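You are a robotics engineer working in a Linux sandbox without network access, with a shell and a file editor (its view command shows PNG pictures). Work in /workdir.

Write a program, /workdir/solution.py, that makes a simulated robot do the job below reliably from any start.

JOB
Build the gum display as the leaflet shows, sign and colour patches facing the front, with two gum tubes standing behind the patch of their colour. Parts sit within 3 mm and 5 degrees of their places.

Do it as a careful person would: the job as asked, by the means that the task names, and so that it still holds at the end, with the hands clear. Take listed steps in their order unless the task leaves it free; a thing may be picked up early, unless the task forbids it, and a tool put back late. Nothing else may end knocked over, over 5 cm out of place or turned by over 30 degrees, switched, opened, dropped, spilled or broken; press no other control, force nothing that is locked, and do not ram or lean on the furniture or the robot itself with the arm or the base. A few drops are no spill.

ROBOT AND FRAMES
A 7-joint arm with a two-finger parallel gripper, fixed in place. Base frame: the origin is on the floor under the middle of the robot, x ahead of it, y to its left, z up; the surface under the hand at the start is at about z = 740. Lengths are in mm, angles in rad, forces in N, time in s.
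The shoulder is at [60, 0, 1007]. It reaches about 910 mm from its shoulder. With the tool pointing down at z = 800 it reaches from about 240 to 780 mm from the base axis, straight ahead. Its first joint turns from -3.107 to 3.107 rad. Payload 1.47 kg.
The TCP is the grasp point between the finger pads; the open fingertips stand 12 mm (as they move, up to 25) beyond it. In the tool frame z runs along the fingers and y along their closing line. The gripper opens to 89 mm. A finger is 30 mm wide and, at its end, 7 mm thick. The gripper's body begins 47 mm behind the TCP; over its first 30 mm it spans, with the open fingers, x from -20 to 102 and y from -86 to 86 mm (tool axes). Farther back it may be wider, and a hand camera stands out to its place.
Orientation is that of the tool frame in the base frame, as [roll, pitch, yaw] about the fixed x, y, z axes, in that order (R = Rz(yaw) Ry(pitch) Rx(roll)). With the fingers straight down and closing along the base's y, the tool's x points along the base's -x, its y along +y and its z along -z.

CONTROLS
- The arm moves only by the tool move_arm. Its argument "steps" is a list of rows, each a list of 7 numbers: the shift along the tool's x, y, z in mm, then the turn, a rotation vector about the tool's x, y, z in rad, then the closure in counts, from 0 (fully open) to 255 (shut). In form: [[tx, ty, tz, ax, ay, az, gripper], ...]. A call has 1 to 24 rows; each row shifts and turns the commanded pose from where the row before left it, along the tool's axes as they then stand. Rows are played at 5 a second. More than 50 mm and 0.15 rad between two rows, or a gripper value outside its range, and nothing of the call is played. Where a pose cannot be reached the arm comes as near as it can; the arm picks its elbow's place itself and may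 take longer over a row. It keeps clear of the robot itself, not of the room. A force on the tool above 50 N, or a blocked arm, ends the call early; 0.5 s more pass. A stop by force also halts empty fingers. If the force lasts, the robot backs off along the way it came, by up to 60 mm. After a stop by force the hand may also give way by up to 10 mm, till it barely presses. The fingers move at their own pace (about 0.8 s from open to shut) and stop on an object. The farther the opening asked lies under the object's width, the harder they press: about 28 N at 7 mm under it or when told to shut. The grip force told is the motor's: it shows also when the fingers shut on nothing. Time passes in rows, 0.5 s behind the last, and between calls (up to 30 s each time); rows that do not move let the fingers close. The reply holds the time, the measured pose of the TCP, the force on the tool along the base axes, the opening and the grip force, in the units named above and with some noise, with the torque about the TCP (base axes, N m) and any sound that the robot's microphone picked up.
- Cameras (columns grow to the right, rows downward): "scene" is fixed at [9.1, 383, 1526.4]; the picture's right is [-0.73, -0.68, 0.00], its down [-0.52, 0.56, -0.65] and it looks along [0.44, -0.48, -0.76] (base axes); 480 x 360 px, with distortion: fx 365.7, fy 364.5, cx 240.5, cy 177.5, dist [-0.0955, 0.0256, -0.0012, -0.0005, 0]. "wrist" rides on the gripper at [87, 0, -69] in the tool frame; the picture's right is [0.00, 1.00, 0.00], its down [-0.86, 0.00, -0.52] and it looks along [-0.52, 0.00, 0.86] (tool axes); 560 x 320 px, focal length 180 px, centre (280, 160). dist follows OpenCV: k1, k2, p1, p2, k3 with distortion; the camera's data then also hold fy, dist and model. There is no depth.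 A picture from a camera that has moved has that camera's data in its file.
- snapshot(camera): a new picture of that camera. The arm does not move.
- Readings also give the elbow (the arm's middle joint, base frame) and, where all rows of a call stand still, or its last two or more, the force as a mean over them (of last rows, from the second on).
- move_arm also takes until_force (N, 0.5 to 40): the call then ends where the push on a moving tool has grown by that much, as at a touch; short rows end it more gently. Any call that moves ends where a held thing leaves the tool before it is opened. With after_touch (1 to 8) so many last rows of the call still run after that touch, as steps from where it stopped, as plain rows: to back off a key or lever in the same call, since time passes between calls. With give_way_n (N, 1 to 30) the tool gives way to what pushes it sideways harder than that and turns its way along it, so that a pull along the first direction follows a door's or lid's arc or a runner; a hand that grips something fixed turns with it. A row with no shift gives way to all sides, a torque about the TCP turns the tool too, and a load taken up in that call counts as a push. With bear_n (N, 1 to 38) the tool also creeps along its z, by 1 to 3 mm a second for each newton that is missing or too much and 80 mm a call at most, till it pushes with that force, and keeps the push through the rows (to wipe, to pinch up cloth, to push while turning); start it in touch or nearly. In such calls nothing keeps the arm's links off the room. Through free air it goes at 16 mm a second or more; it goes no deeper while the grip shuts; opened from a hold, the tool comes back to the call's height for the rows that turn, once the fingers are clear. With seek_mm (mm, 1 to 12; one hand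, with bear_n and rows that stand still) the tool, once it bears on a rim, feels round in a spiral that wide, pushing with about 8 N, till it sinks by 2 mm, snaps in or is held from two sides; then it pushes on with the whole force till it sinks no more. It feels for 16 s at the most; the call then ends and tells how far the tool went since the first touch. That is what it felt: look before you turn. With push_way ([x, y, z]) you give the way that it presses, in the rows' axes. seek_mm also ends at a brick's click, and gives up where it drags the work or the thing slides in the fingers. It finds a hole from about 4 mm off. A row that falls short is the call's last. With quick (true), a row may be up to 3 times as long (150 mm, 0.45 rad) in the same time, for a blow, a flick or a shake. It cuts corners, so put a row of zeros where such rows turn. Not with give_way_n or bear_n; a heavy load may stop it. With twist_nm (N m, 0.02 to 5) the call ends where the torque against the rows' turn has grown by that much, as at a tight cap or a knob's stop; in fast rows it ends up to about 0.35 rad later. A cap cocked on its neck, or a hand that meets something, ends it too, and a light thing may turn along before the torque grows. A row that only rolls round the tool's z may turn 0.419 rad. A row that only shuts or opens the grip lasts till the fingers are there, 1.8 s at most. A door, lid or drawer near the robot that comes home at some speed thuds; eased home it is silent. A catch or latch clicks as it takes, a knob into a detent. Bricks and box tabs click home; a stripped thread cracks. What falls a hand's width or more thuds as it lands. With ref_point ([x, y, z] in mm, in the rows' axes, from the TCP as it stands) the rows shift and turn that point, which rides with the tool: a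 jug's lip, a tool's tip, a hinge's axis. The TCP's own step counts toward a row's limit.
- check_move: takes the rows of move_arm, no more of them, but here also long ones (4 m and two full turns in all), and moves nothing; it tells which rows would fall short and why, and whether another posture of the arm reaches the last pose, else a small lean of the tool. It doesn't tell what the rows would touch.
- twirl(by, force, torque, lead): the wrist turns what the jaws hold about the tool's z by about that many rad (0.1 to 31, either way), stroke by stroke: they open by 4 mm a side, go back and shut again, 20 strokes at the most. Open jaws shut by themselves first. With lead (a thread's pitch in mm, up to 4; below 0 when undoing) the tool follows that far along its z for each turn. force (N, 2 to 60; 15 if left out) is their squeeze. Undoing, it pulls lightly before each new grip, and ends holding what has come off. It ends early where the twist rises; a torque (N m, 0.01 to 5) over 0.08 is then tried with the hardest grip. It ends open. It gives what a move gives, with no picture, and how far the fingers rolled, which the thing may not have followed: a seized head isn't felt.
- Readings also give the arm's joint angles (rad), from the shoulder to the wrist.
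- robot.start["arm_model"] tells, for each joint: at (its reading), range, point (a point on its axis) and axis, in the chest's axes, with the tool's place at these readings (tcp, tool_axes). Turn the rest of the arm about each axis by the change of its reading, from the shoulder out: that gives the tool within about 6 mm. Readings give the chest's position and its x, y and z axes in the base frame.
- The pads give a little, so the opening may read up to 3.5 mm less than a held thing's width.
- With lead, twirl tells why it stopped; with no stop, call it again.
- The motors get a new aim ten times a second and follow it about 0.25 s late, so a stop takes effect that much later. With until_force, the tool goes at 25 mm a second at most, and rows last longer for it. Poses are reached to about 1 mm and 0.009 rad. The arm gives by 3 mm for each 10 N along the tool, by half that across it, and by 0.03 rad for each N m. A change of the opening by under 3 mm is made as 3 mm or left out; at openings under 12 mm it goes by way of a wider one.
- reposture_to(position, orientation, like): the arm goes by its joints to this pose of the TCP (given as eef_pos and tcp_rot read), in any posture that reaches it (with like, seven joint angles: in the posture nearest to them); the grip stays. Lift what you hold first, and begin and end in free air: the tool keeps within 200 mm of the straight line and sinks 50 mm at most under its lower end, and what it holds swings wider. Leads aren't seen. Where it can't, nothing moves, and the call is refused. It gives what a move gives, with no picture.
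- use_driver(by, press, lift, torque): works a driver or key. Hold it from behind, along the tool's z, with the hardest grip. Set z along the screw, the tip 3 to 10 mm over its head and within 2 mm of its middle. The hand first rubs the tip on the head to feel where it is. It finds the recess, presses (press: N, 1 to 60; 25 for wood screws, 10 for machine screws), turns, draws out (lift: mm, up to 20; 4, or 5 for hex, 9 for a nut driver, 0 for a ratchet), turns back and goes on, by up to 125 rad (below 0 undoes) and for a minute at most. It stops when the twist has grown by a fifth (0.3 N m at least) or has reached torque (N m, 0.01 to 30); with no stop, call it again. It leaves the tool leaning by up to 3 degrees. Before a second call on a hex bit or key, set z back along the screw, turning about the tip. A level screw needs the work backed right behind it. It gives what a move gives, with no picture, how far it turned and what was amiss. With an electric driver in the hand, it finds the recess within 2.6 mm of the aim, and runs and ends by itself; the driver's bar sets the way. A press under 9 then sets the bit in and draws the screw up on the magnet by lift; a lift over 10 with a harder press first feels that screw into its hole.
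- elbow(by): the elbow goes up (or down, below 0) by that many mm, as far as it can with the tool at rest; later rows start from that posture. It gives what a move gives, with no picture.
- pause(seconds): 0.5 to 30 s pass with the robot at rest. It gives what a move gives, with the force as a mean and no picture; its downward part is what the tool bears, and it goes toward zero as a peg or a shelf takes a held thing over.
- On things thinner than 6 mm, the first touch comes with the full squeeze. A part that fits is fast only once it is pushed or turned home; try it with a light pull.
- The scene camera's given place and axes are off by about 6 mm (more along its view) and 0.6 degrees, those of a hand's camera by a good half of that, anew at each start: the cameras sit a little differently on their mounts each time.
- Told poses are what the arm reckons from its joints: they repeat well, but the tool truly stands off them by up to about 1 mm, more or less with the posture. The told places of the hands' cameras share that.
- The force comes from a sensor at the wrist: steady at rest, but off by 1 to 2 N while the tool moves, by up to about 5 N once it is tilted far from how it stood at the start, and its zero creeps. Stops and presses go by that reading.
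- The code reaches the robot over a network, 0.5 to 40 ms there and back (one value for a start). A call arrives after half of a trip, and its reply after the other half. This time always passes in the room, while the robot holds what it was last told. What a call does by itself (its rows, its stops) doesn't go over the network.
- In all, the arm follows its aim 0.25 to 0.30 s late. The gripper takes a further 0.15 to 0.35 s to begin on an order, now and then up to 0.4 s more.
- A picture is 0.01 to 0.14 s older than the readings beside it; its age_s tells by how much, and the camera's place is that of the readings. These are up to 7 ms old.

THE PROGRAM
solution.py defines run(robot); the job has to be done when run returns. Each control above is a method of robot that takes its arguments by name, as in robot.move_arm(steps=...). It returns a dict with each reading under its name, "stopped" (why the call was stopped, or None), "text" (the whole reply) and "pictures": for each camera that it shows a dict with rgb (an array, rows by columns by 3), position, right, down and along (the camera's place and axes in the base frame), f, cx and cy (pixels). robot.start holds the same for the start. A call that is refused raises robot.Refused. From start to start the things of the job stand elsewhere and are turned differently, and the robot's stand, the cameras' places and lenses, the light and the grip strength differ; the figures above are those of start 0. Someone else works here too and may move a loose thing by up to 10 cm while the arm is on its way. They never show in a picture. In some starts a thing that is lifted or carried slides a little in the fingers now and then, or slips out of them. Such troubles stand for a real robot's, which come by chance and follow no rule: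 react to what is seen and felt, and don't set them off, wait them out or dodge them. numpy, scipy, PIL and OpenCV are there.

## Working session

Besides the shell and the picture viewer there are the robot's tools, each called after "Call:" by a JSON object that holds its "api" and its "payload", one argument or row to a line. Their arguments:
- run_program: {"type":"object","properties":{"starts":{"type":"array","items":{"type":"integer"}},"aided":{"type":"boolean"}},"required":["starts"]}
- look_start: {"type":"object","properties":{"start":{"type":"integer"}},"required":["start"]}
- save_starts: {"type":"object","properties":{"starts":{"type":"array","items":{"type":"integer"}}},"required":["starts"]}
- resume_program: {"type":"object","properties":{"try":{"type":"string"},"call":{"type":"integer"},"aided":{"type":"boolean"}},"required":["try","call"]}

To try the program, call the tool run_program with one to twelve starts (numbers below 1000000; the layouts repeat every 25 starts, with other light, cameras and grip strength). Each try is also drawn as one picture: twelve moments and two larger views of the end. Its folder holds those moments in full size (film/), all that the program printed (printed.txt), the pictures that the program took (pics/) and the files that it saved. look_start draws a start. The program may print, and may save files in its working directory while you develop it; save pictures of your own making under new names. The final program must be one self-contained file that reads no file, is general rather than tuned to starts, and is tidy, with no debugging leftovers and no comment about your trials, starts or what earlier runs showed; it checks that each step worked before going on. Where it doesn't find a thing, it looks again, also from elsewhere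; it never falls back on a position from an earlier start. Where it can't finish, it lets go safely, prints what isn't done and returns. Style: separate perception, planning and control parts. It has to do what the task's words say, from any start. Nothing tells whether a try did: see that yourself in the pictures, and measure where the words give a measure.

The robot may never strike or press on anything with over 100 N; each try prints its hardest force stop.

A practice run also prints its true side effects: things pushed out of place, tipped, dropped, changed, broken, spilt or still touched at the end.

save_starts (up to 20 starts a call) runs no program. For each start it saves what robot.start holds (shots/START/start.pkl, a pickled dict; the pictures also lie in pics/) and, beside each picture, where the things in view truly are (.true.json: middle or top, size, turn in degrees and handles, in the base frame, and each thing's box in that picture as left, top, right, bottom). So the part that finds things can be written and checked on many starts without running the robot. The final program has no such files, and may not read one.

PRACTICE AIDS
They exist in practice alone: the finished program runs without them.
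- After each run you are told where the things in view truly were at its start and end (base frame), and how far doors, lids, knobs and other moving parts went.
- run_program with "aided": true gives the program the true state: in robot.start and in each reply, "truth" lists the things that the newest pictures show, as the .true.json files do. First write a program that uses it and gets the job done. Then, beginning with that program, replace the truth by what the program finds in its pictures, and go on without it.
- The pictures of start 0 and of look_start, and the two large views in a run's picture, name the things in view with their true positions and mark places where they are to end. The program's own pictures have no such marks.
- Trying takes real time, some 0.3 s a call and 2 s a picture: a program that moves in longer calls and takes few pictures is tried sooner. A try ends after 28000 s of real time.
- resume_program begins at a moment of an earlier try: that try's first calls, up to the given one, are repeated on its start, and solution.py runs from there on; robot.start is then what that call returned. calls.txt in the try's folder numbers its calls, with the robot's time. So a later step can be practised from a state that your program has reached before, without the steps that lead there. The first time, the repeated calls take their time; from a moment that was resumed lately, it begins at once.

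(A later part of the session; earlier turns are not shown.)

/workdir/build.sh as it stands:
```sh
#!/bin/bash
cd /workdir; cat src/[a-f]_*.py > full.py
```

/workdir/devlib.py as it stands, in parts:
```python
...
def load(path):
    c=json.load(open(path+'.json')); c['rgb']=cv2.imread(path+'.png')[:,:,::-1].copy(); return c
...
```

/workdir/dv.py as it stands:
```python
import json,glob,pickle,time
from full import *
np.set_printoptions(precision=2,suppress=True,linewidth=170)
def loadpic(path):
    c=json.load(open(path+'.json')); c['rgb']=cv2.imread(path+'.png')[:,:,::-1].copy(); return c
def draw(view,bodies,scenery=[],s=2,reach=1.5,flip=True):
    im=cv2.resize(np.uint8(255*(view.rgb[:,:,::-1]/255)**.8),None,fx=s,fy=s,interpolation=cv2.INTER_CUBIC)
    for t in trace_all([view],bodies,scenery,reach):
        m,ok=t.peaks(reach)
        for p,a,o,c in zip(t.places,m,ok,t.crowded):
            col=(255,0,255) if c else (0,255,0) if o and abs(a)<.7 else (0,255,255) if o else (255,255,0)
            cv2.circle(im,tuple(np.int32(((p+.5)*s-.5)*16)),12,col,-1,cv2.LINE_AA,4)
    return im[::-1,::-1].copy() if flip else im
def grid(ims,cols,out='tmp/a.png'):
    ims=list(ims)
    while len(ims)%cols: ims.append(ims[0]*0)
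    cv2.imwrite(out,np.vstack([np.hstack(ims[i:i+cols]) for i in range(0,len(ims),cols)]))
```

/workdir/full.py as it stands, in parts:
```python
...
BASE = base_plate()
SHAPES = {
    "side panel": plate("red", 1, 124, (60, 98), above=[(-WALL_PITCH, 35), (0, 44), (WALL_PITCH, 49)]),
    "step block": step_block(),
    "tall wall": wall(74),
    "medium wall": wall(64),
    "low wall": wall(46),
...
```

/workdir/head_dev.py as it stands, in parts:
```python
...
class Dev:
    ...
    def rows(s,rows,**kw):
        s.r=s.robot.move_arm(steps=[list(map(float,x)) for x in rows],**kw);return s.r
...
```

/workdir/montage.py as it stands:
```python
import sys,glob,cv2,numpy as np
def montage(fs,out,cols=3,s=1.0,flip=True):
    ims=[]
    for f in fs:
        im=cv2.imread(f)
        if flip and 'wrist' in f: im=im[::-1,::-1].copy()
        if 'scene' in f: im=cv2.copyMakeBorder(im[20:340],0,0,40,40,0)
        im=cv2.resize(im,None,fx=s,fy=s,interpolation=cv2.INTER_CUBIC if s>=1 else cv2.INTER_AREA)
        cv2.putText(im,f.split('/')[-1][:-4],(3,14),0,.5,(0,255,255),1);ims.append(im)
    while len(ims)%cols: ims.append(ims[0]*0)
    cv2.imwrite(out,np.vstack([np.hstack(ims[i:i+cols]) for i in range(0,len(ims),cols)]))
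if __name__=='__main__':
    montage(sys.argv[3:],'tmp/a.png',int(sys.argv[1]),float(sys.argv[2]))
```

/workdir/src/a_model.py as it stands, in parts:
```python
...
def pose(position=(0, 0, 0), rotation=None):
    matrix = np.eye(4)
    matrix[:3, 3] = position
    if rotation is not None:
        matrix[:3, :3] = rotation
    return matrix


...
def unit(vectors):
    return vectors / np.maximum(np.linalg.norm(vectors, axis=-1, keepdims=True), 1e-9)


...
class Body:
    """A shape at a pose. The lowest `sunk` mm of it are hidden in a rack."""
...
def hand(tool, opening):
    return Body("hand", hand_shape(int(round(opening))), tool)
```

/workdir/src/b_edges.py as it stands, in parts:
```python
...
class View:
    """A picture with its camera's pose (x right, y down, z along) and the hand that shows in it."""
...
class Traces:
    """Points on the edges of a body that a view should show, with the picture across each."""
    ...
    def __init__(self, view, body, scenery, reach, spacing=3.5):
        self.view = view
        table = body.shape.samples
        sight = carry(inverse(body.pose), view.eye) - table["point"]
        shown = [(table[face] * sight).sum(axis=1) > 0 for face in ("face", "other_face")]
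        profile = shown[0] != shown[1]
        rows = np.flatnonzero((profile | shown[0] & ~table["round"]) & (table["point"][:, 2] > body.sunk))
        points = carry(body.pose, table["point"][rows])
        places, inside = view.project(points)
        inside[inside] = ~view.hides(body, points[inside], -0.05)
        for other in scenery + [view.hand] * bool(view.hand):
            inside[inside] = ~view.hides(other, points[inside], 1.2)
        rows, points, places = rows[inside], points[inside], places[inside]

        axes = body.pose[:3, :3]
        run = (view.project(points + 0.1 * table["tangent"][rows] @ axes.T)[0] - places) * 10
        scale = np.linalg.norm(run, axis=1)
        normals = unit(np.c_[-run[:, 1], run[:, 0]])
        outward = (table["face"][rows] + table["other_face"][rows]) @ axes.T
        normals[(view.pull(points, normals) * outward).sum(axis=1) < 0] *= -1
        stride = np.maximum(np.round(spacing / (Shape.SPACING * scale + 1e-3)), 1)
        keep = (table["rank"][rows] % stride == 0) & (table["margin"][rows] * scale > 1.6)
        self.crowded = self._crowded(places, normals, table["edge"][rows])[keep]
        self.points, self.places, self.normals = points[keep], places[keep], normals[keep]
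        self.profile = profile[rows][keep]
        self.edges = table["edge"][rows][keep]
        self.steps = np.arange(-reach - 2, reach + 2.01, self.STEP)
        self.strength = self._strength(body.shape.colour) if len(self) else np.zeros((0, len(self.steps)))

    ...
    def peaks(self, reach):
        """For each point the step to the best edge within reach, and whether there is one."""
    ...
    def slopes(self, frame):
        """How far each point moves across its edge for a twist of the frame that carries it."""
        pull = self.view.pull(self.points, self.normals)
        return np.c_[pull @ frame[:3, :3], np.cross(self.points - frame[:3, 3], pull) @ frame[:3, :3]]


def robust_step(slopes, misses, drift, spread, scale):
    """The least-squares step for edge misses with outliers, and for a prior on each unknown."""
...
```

View /workdir/tmp/a.png

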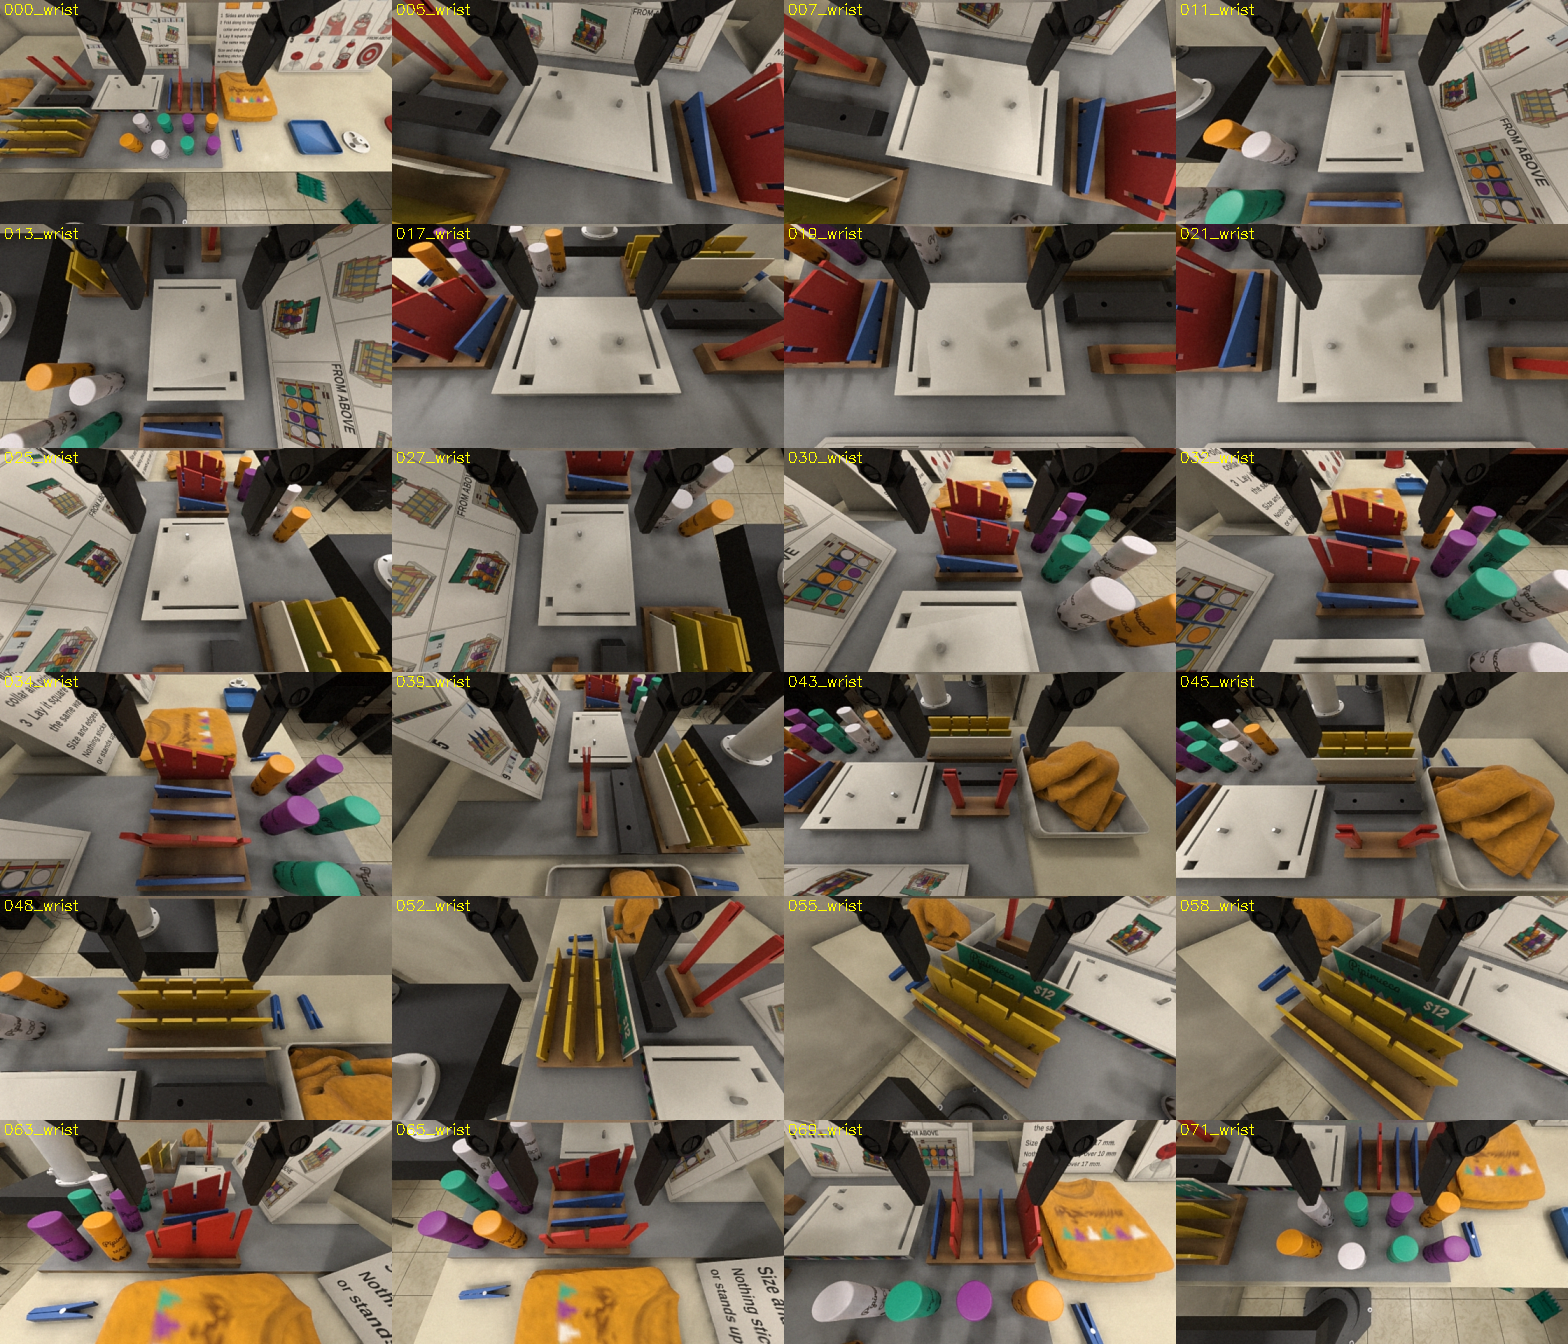

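```bash
cd /workdir; export OMP_NUM_THREADS=1 OPENBLAS_NUM_THREADS=1
python3 - <<'E'
import re
s=open('src/b_edges.py').read()
s=s.replace('''        self.edges = table["edge"][rows][keep]
''','''        self.edges = table["edge"][rows][keep]
        self.rows = rows[keep]
''')
open('src/b_edges.py','w').write(s)
E
./build.sh
cat > ba3.py <<'E'
from dv import *
import sys
R='runs/010_start0'
fs=sorted(glob.glob(R+'/pics/*wrist.png'))[1:]
pics=[loadpic(f[:-4]) for f in fs]
VT,WB,mount=pickle.load(open('tmp/ba2.pkl','rb'))
grey=np.array([120,116,112.])
V=[View(p,pl,hand(t,88.8),grey) for p,(pl,t) in zip(pics,VT)]
W=[Body(n,BASE if n=='base' else SHAPES[n],p,s) for n,p,s in WB]
def faces(shape):
    out=[];keys={}
    for st,en,f,o,k in shape.edges:
        t=unit(en-st)
        if np.allclose(f,o): o=np.cross(t,f)
        ids=[]
        for n in (f,o):
            key=(tuple(np.round(n,2)+0.),round(float(n@st),1), round(float(((st+en)/2)[0 if abs(f[1])>.9 or abs(o[1])>.9 else 1])) if 0 else 0)
            ids.append(keys.setdefault(key,len(keys)))
        M=np.linalg.pinv(np.array([f,o,t]))[:,:2]
        out.append((ids,M))
    return out,keys
for name in ['base','side panel','lane divider','tall wall','medium wall','low wall','sign post','header sign']:
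    bs=[b for b in W if b.name==name];F,keys=faces(bs[0].shape)
    J=[];r=[];nf=len(keys)
    for j,b in enumerate(bs):
        for i,v in enumerate(V):
            tr=Traces(v,b,[o for o in W if o is not b],1.8,2.)
            if len(tr)<10: continue
            m,ok=tr.peaks(1.8);ok&=~tr.crowded
            pull=v.pull(tr.points,tr.normals)@b.pose[:3,:3]
            A=np.zeros((len(tr),nf+6*len(bs)+3*len(V)))
            for k,e in enumerate(tr.edges):
                ids,M=F[e];A[k,ids]=pull[k]@M
            A[:,nf+6*j:nf+6*j+6]=tr.slopes(b.pose);A[:,nf+6*len(bs)+3*i:][:,:3]=pull
            J.append(A[ok]);r.append(m[ok])
    J=np.vstack(J);r=np.concatenate(r)
    st,d=robust_step(J,r,np.zeros(J.shape[1]),np.r_[[1.]*nf,np.tile([.05,.05,.05,.002,.002,.002],len(bs)),[.15]*(3*len(V))],.5)
    print(name,len(r),np.median(abs(r)),np.median(abs(r-J@st)))
    for (n,l,_),i in keys.items():
        if d[i]<.3: print('   ',np.array(n),l,'-> %.2f  (%+.2f +-%.2f)'%(l+st[i],st[i],d[i]))
E
python3 ba3.py
```

```text
base 8899 0.17010446190834028 0.09900890737133156
    [0. 0. 1.] 0.0 -> -0.02  (-0.02 +-0.07)
    [ 0. -1.  0.] 114.0 -> 113.64  (-0.36 +-0.07)
    [1. 0. 0.] 93.0 -> 93.06  (+0.06 +-0.07)
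    [0. 1. 0.] 114.0 -> 113.69  (-0.31 +-0.06)
    [-1.  0.  0.] 72.0 -> 72.10  (+0.10 +-0.06)
    [ 0. -1.  0.] 97.8 -> 97.74  (-0.06 +-0.07)
    [1. 0. 0.] 62.3 -> 62.56  (+0.26 +-0.10)
    [0. 1. 0.] -92.2 -> -92.63  (-0.43 +-0.07)
    [-1.  0.  0.] 62.3 -> 62.17  (-0.13 +-0.10)
    [ 0. -1.  0.] 83.3 -> 83.35  (+0.05 +-0.09)
    [1. 0. 0.] 82.3 -> 82.54  (+0.24 +-0.07)
    [0. 1. 0.] -66.7 -> -67.01  (-0.31 +-0.08)
    [-1.  0.  0.] -69.7 -> -70.53  (-0.83 +-0.07)
    [ 0. -1.  0.] -92.2 -> -92.45  (-0.25 +-0.06)
    [0. 1. 0.] 97.8 -> 97.81  (+0.01 +-0.06)
    [ 0. -1.  0.] -66.7 -> -66.94  (-0.24 +-0.08)
    [0. 1. 0.] 83.3 -> 83.36  (+0.06 +-0.09)
side panel 3870 0.24439028762280923 0.18616616059744062
    [ 0. -1.  0.] 2.5 -> 2.28  (-0.22 +-0.08)
    [0. 1. 0.] 2.5 -> 2.76  (+0.26 +-0.08)
    [1. 0. 0.] 62.0 -> 61.80  (-0.20 +-0.06)
    [-0.29  0.    0.96] 75.5 -> 75.56  (+0.06 +-0.07)
    [-0.79  0.    0.61] 16.5 -> 16.17  (-0.33 +-0.09)
    [-1.  0.  0.] -50.8 -> -50.98  (-0.18 +-0.07)
    [0. 0. 1.] 49.0 -> 49.11  (+0.11 +-0.09)
    [1. 0. 0.] 45.2 -> 44.99  (-0.21 +-0.07)
    [0.57 0.   0.82] 101.2 -> 101.56  (+0.36 +-0.15)
    [-1.  0.  0.] -2.8 -> -2.59  (+0.21 +-0.06)
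    [0. 0. 1.] 44.0 -> 42.94  (-1.06 +-0.11)
    [1. 0. 0.] -2.8 -> -2.84  (-0.04 +-0.06)
    [0.57 0.   0.82] 61.8 -> 62.27  (+0.47 +-0.22)
    [-0.79  0.    0.61] 74.9 -> 75.33  (+0.43 +-0.26)
    [-1.  0.  0.] 45.2 -> 45.00  (-0.20 +-0.07)
    [0. 0. 1.] 35.0 -> 34.12  (-0.88 +-0.13)
    [1. 0. 0.] -50.8 -> -51.21  (-0.41 +-0.07)
    [0.57 0.   0.82] 22.4 -> 22.67  (+0.27 +-0.28)
    [-1.  0.  0.] 62.0 -> 61.67  (-0.33 +-0.06)
lane divider 3080 0.15144122652709502 0.14093182634813228
    [ 0. -1.  0.] 2.5 -> 2.57  (+0.07 +-0.07)
    [0. 1. 0.] 2.5 -> 2.56  (+0.06 +-0.07)
    [1. 0. 0.] -2.8 -> -2.64  (+0.16 +-0.17)
    [ 0.  0. -1.] -17.0 -> -17.27  (-0.27 +-0.16)
    [-1.  0.  0.] -2.8 -> -2.32  (+0.48 +-0.18)
    [1. 0. 0.] 45.2 -> 45.62  (+0.42 +-0.13)
    [ 0.  0. -1.] -22.0 -> -23.01  (-1.01 +-0.27)
    [-1.  0.  0.] -50.8 -> -51.05  (-0.25 +-0.14)
    [1. 0. 0.] 60.0 -> 59.96  (-0.04 +-0.07)
    [-0.2   0.    0.98] 35.3 -> 35.23  (-0.07 +-0.07)
    [-1.  0.  0.] 60.0 -> 59.75  (-0.25 +-0.09)
tall wall 1676 0.18698358349502087 0.11070290115961526
    [-1.  0.  0.] 2.5 -> 2.59  (+0.09 +-0.10)
    [1. 0. 0.] 2.5 -> 2.64  (+0.14 +-0.10)
    [0. 1. 0.] -97.8 -> -98.09  (-0.29 +-0.12)
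    [ 0.  0. -1.] -37.0 -> -37.13  (-0.13 +-0.21)
    [ 0. -1.  0.] 92.2 -> 92.64  (+0.44 +-0.17)
    [ 0. -1.  0.] -97.8 -> -98.33  (-0.53 +-0.29)
    [0. 1. 0.] 108.0 -> 107.71  (-0.29 +-0.11)
    [0. 0. 1.] 74.0 -> 73.95  (-0.05 +-0.10)
    [ 0. -1.  0.] -50.3 -> -50.19  (+0.11 +-0.14)
    [0. 0. 1.] 52.0 -> 53.74  (+1.74 +-0.18)
    [0. 1. 0.] 44.7 -> 44.61  (-0.09 +-0.18)
    [0.   0.71 0.71] 83.2 -> 83.45  (+0.25 +-0.24)
    [ 0. -1.  0.] -2.8 -> -2.90  (-0.10 +-0.14)
    [0. 1. 0.] -2.8 -> -2.80  (+0.00 +-0.17)
    [0.   0.71 0.71] 49.6 -> 49.79  (+0.19 +-0.27)
    [ 0.   -0.71  0.71] 83.2 -> 82.90  (-0.30 +-0.23)
    [ 0. -1.  0.] 44.7 -> 44.82  (+0.12 +-0.18)
    [0. 1. 0.] -50.3 -> -50.43  (-0.13 +-0.10)
    [0.   0.71 0.71] 16.1 -> 16.22  (+0.12 +-0.25)
    [ 0. -1.  0.] 108.0 -> 107.71  (-0.29 +-0.09)
medium wall 1678 0.23268609195947665 0.10062644392857287
    [-1.  0.  0.] 2.5 -> 2.78  (+0.28 +-0.10)
    [1. 0. 0.] 2.5 -> 2.65  (+0.15 +-0.10)
    [0. 1. 0.] -97.8 -> -98.04  (-0.24 +-0.12)
    [ 0.  0. -1.] -32.0 -> -30.84  (+1.16 +-0.19)
    [ 0. -1.  0.] 92.2 -> 92.40  (+0.20 +-0.12)
    [0. 1. 0.] 108.0 -> 107.51  (-0.49 +-0.12)
    [0. 0. 1.] 64.0 -> 63.85  (-0.15 +-0.09)
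    [ 0. -1.  0.] -50.3 -> -50.02  (+0.28 +-0.19)
    [0. 0. 1.] 47.0 -> 47.64  (+0.64 +-0.14)
    [0. 1. 0.] 44.7 -> 44.55  (-0.15 +-0.26)
    [0.   0.71 0.71] 76.2 -> 76.57  (+0.37 +-0.27)
    [ 0. -1.  0.] -2.8 -> -2.65  (+0.15 +-0.18)
    [0. 1. 0.] -2.8 -> -2.72  (+0.08 +-0.20)
    [0.   0.71 0.71] 42.6 -> 42.89  (+0.29 +-0.28)
    [ 0. -1.  0.] 44.7 -> 45.02  (+0.32 +-0.15)
    [0. 1. 0.] -50.3 -> -50.56  (-0.26 +-0.11)
    [0.   0.71 0.71] 9.0 -> 9.19  (+0.19 +-0.26)
    [ 0. -1.  0.] 108.0 -> 107.70  (-0.30 +-0.09)
low wall 1063 0.18533396050333995 0.07560738469287488
    [-1.  0.  0.] 2.5 -> 2.73  (+0.23 +-0.11)
    [1. 0. 0.] 2.5 -> 2.60  (+0.10 +-0.11)
    [0. 1. 0.] 108.0 -> 108.02  (+0.02 +-0.16)
    [0. 0. 1.] 46.0 -> 45.97  (-0.03 +-0.12)
    [ 0. -1.  0.] -2.8 -> -2.96  (-0.16 +-0.26)
    [ 0. -1.  0.] 44.7 -> 44.30  (-0.40 +-0.28)
    [ 0. -1.  0.] 108.0 -> 107.97  (-0.03 +-0.13)
sign post 1993 0.27780738398432714 0.13743261159035242
    [ 0. -1.  0.] 8.0 -> 7.71  (-0.29 +-0.09)
    [0. 1. 0.] 8.0 -> 7.61  (-0.39 +-0.09)
    [1. 0. 0.] 6.0 -> 5.84  (-0.16 +-0.07)
    [0. 0. 1.] 135.0 -> 134.93  (-0.07 +-0.13)
    [-0.71  0.    0.71] 93.5 -> 93.55  (+0.05 +-0.12)
    [-1.  0.  0.] -1.8 -> -1.67  (+0.13 +-0.11)
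    [0. 0. 1.] 115.0 -> 115.74  (+0.74 +-0.29)
    [1. 0. 0.] -1.8 -> -1.91  (-0.11 +-0.11)
    [-1.  0.  0.] 6.0 -> 5.80  (-0.20 +-0.07)
header sign 1609 0.26799447536468524 0.13901276563881734
    [-1.  0.  0.] 1.5 -> 1.89  (+0.39 +-0.09)
    [1. 0. 0.] 1.5 -> 1.50  (-0.00 +-0.09)
    [0. 1. 0.] 105.0 -> 105.55  (+0.55 +-0.13)
    [0. 0. 1.] 72.0 -> 71.88  (-0.12 +-0.10)
    [ 0. -1.  0.] 105.0 -> 105.17  (+0.17 +-0.10)
```

```bash
cd /workdir; python3 montage.py 2 1.4 runs/011_start0/pics/0{19,21,26,31}_wrist.png; tail -32 runs/011_start0/solution.py; cat runs/011_start0/printed.txt | head -40
```

```text
            rows.append([*(Rk.T@(p-p0)/n),*(rv/n),s.g]);Rk=Rk@Rot.from_rotvec(rv/n).as_matrix()
        rows+=[[0,0,0,0,0,0,s.g]]*still
        for i in range(0,len(rows),24):
            s.rows(rows[i:i+24],**kw)
            if s.r['stopped']: print('STOP',s.r['stopped']);break
        return s.r
    def err(s,p,R):
        p0,R0=s.pose();return np.r_[p0-p,1000*Rot.from_matrix(R0@R.T).as_rotvec()]
    def snap(s,c='wrist'):
        k=s.robot.snapshot(camera=c)['pictures'][c];p,R=s.pose();s.mount=np.r_[R.T@(k['position']-p),R.T@k['along'],R.T@k['right']];return k
    def cam(s,c,pitch,yaw=0,g=None):
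        R=Rz(yaw)@Ry(-pitch)@DOWN
        s.goto(np.array(c,float)-R@CAM,R,g,still=2); return s.snap()
import pickle
def run(robot):
    d=Dev(robot);log={}
    d.goto([400,0,1100],Rz(45)@DOWN)
    for yaw,g in ((43,0),(43,170),(133,170),(223,255)):
        d.goto([290,110,1130],Rz(yaw)@DOWN,g,still=4);k=d.snap('scene');log[len(log)]=(d.pose(),d.r['gripper_width'])
    pickle.dump(log,open('log.pkl','wb'))
    R=Rz(180)@DOWN
    d.goto([482,-235,950],R,190)
    d.goto([482,-235,890],R,still=3);d.snap()
    d.goto([482,-235,835],R,still=3,until_force=8);d.snap();print(d.r['text'])
    d.rows([[0]*6+[255]]);d.g=255;d.rows([[0]*6+[255]]*3);print(d.r['text']);d.snap()
    d.goto([482,-235,860],R,step=5,still=3);print(d.r['text']);d.snap()
    d.goto([482,-235,940],R)
    d.goto([495,-140,940],R)
    d.goto([495,-140,865],R,still=3);print(d.r['text']);d.snap()
    for i in range(2):
        d.goto([495,-140,830],R,step=2,until_force=5,still=0);print(d.r['text']);d.snap()
    d.rows([[0]*6+[200]]);d.g=200;d.goto([495,-140,920],R,still=3);d.snap()
time: 24.2
eef_pos: [481.7, -235.5, 835.4]
tcp_rot: [-3.142, 0.002, 0.0]
force: [0.0, 0.0, 0.1]
mean force: [0.26, 0.04, 0.09]
torque: [0.0, -0.01, 0.01]
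gripper_width: 22.7
finger_force: 0.0
joint angles: [0.265, 0.325, -0.799, 2.155, 0.328, 0.784, -0.745]
elbow: [193.0, -3.0, 1272.9]
joints allow a turn about the tool's z of: [4.363, -2.443]
chest position: [0.1, -0.1, 1007.0]
chest axes: [[1.0, 0.0, 0.0], [0.0, 1.0, 0.0], [0.0, 0.0, 1.0]]
time: 26.8
eef_pos: [481.6, -235.5, 835.4]
tcp_rot: [-3.142, 0.0, 0.0]
force: [0.2, 0.3, 0.0]
mean force: [0.17, 0.08, 0.1]
torque: [-0.01, 0.02, 0.01]
gripper_width: 4.9
finger_force: 26.1
joint angles: [0.265, 0.325, -0.799, 2.155, 0.328, 0.784, -0.745]
elbow: [193.0, -3.0, 1272.9]
joints allow a turn about the tool's z of: [4.363, -2.443]
chest position: [0.1, -0.1, 1007.0]
chest axes: [[1.0, 0.0, 0.0], [0.0, 1.0, 0.0], [0.0, 0.0, 1.0]]
time: 29.0
eef_pos: [482.6, -235.1, 859.8]
tcp_rot: [-3.142, 0.002, 0.0]
force: [0.4, -0.2, -0.9]
mean force: [0.22, 0.01, -0.89]
torque: [0.02, 0.06, 0.0]
gripper_width: 4.9
finger_force: 27.0
joint angles: [0.29, 0.271, -0.827, 2.136, 0.267, 0.84, -0.7]
elbow: [179.2, -4.9, 1280.0]
joints allow a turn about the tool's z of: [4.189, -2.443]
chest position: [0.1, -0.1, 1007.0]
chest axes: [[1.0, 0.0, 0.0], [0.0, 1.0, 0.0], [0.0, 0.0, 1.0]]
time: 32.8
```

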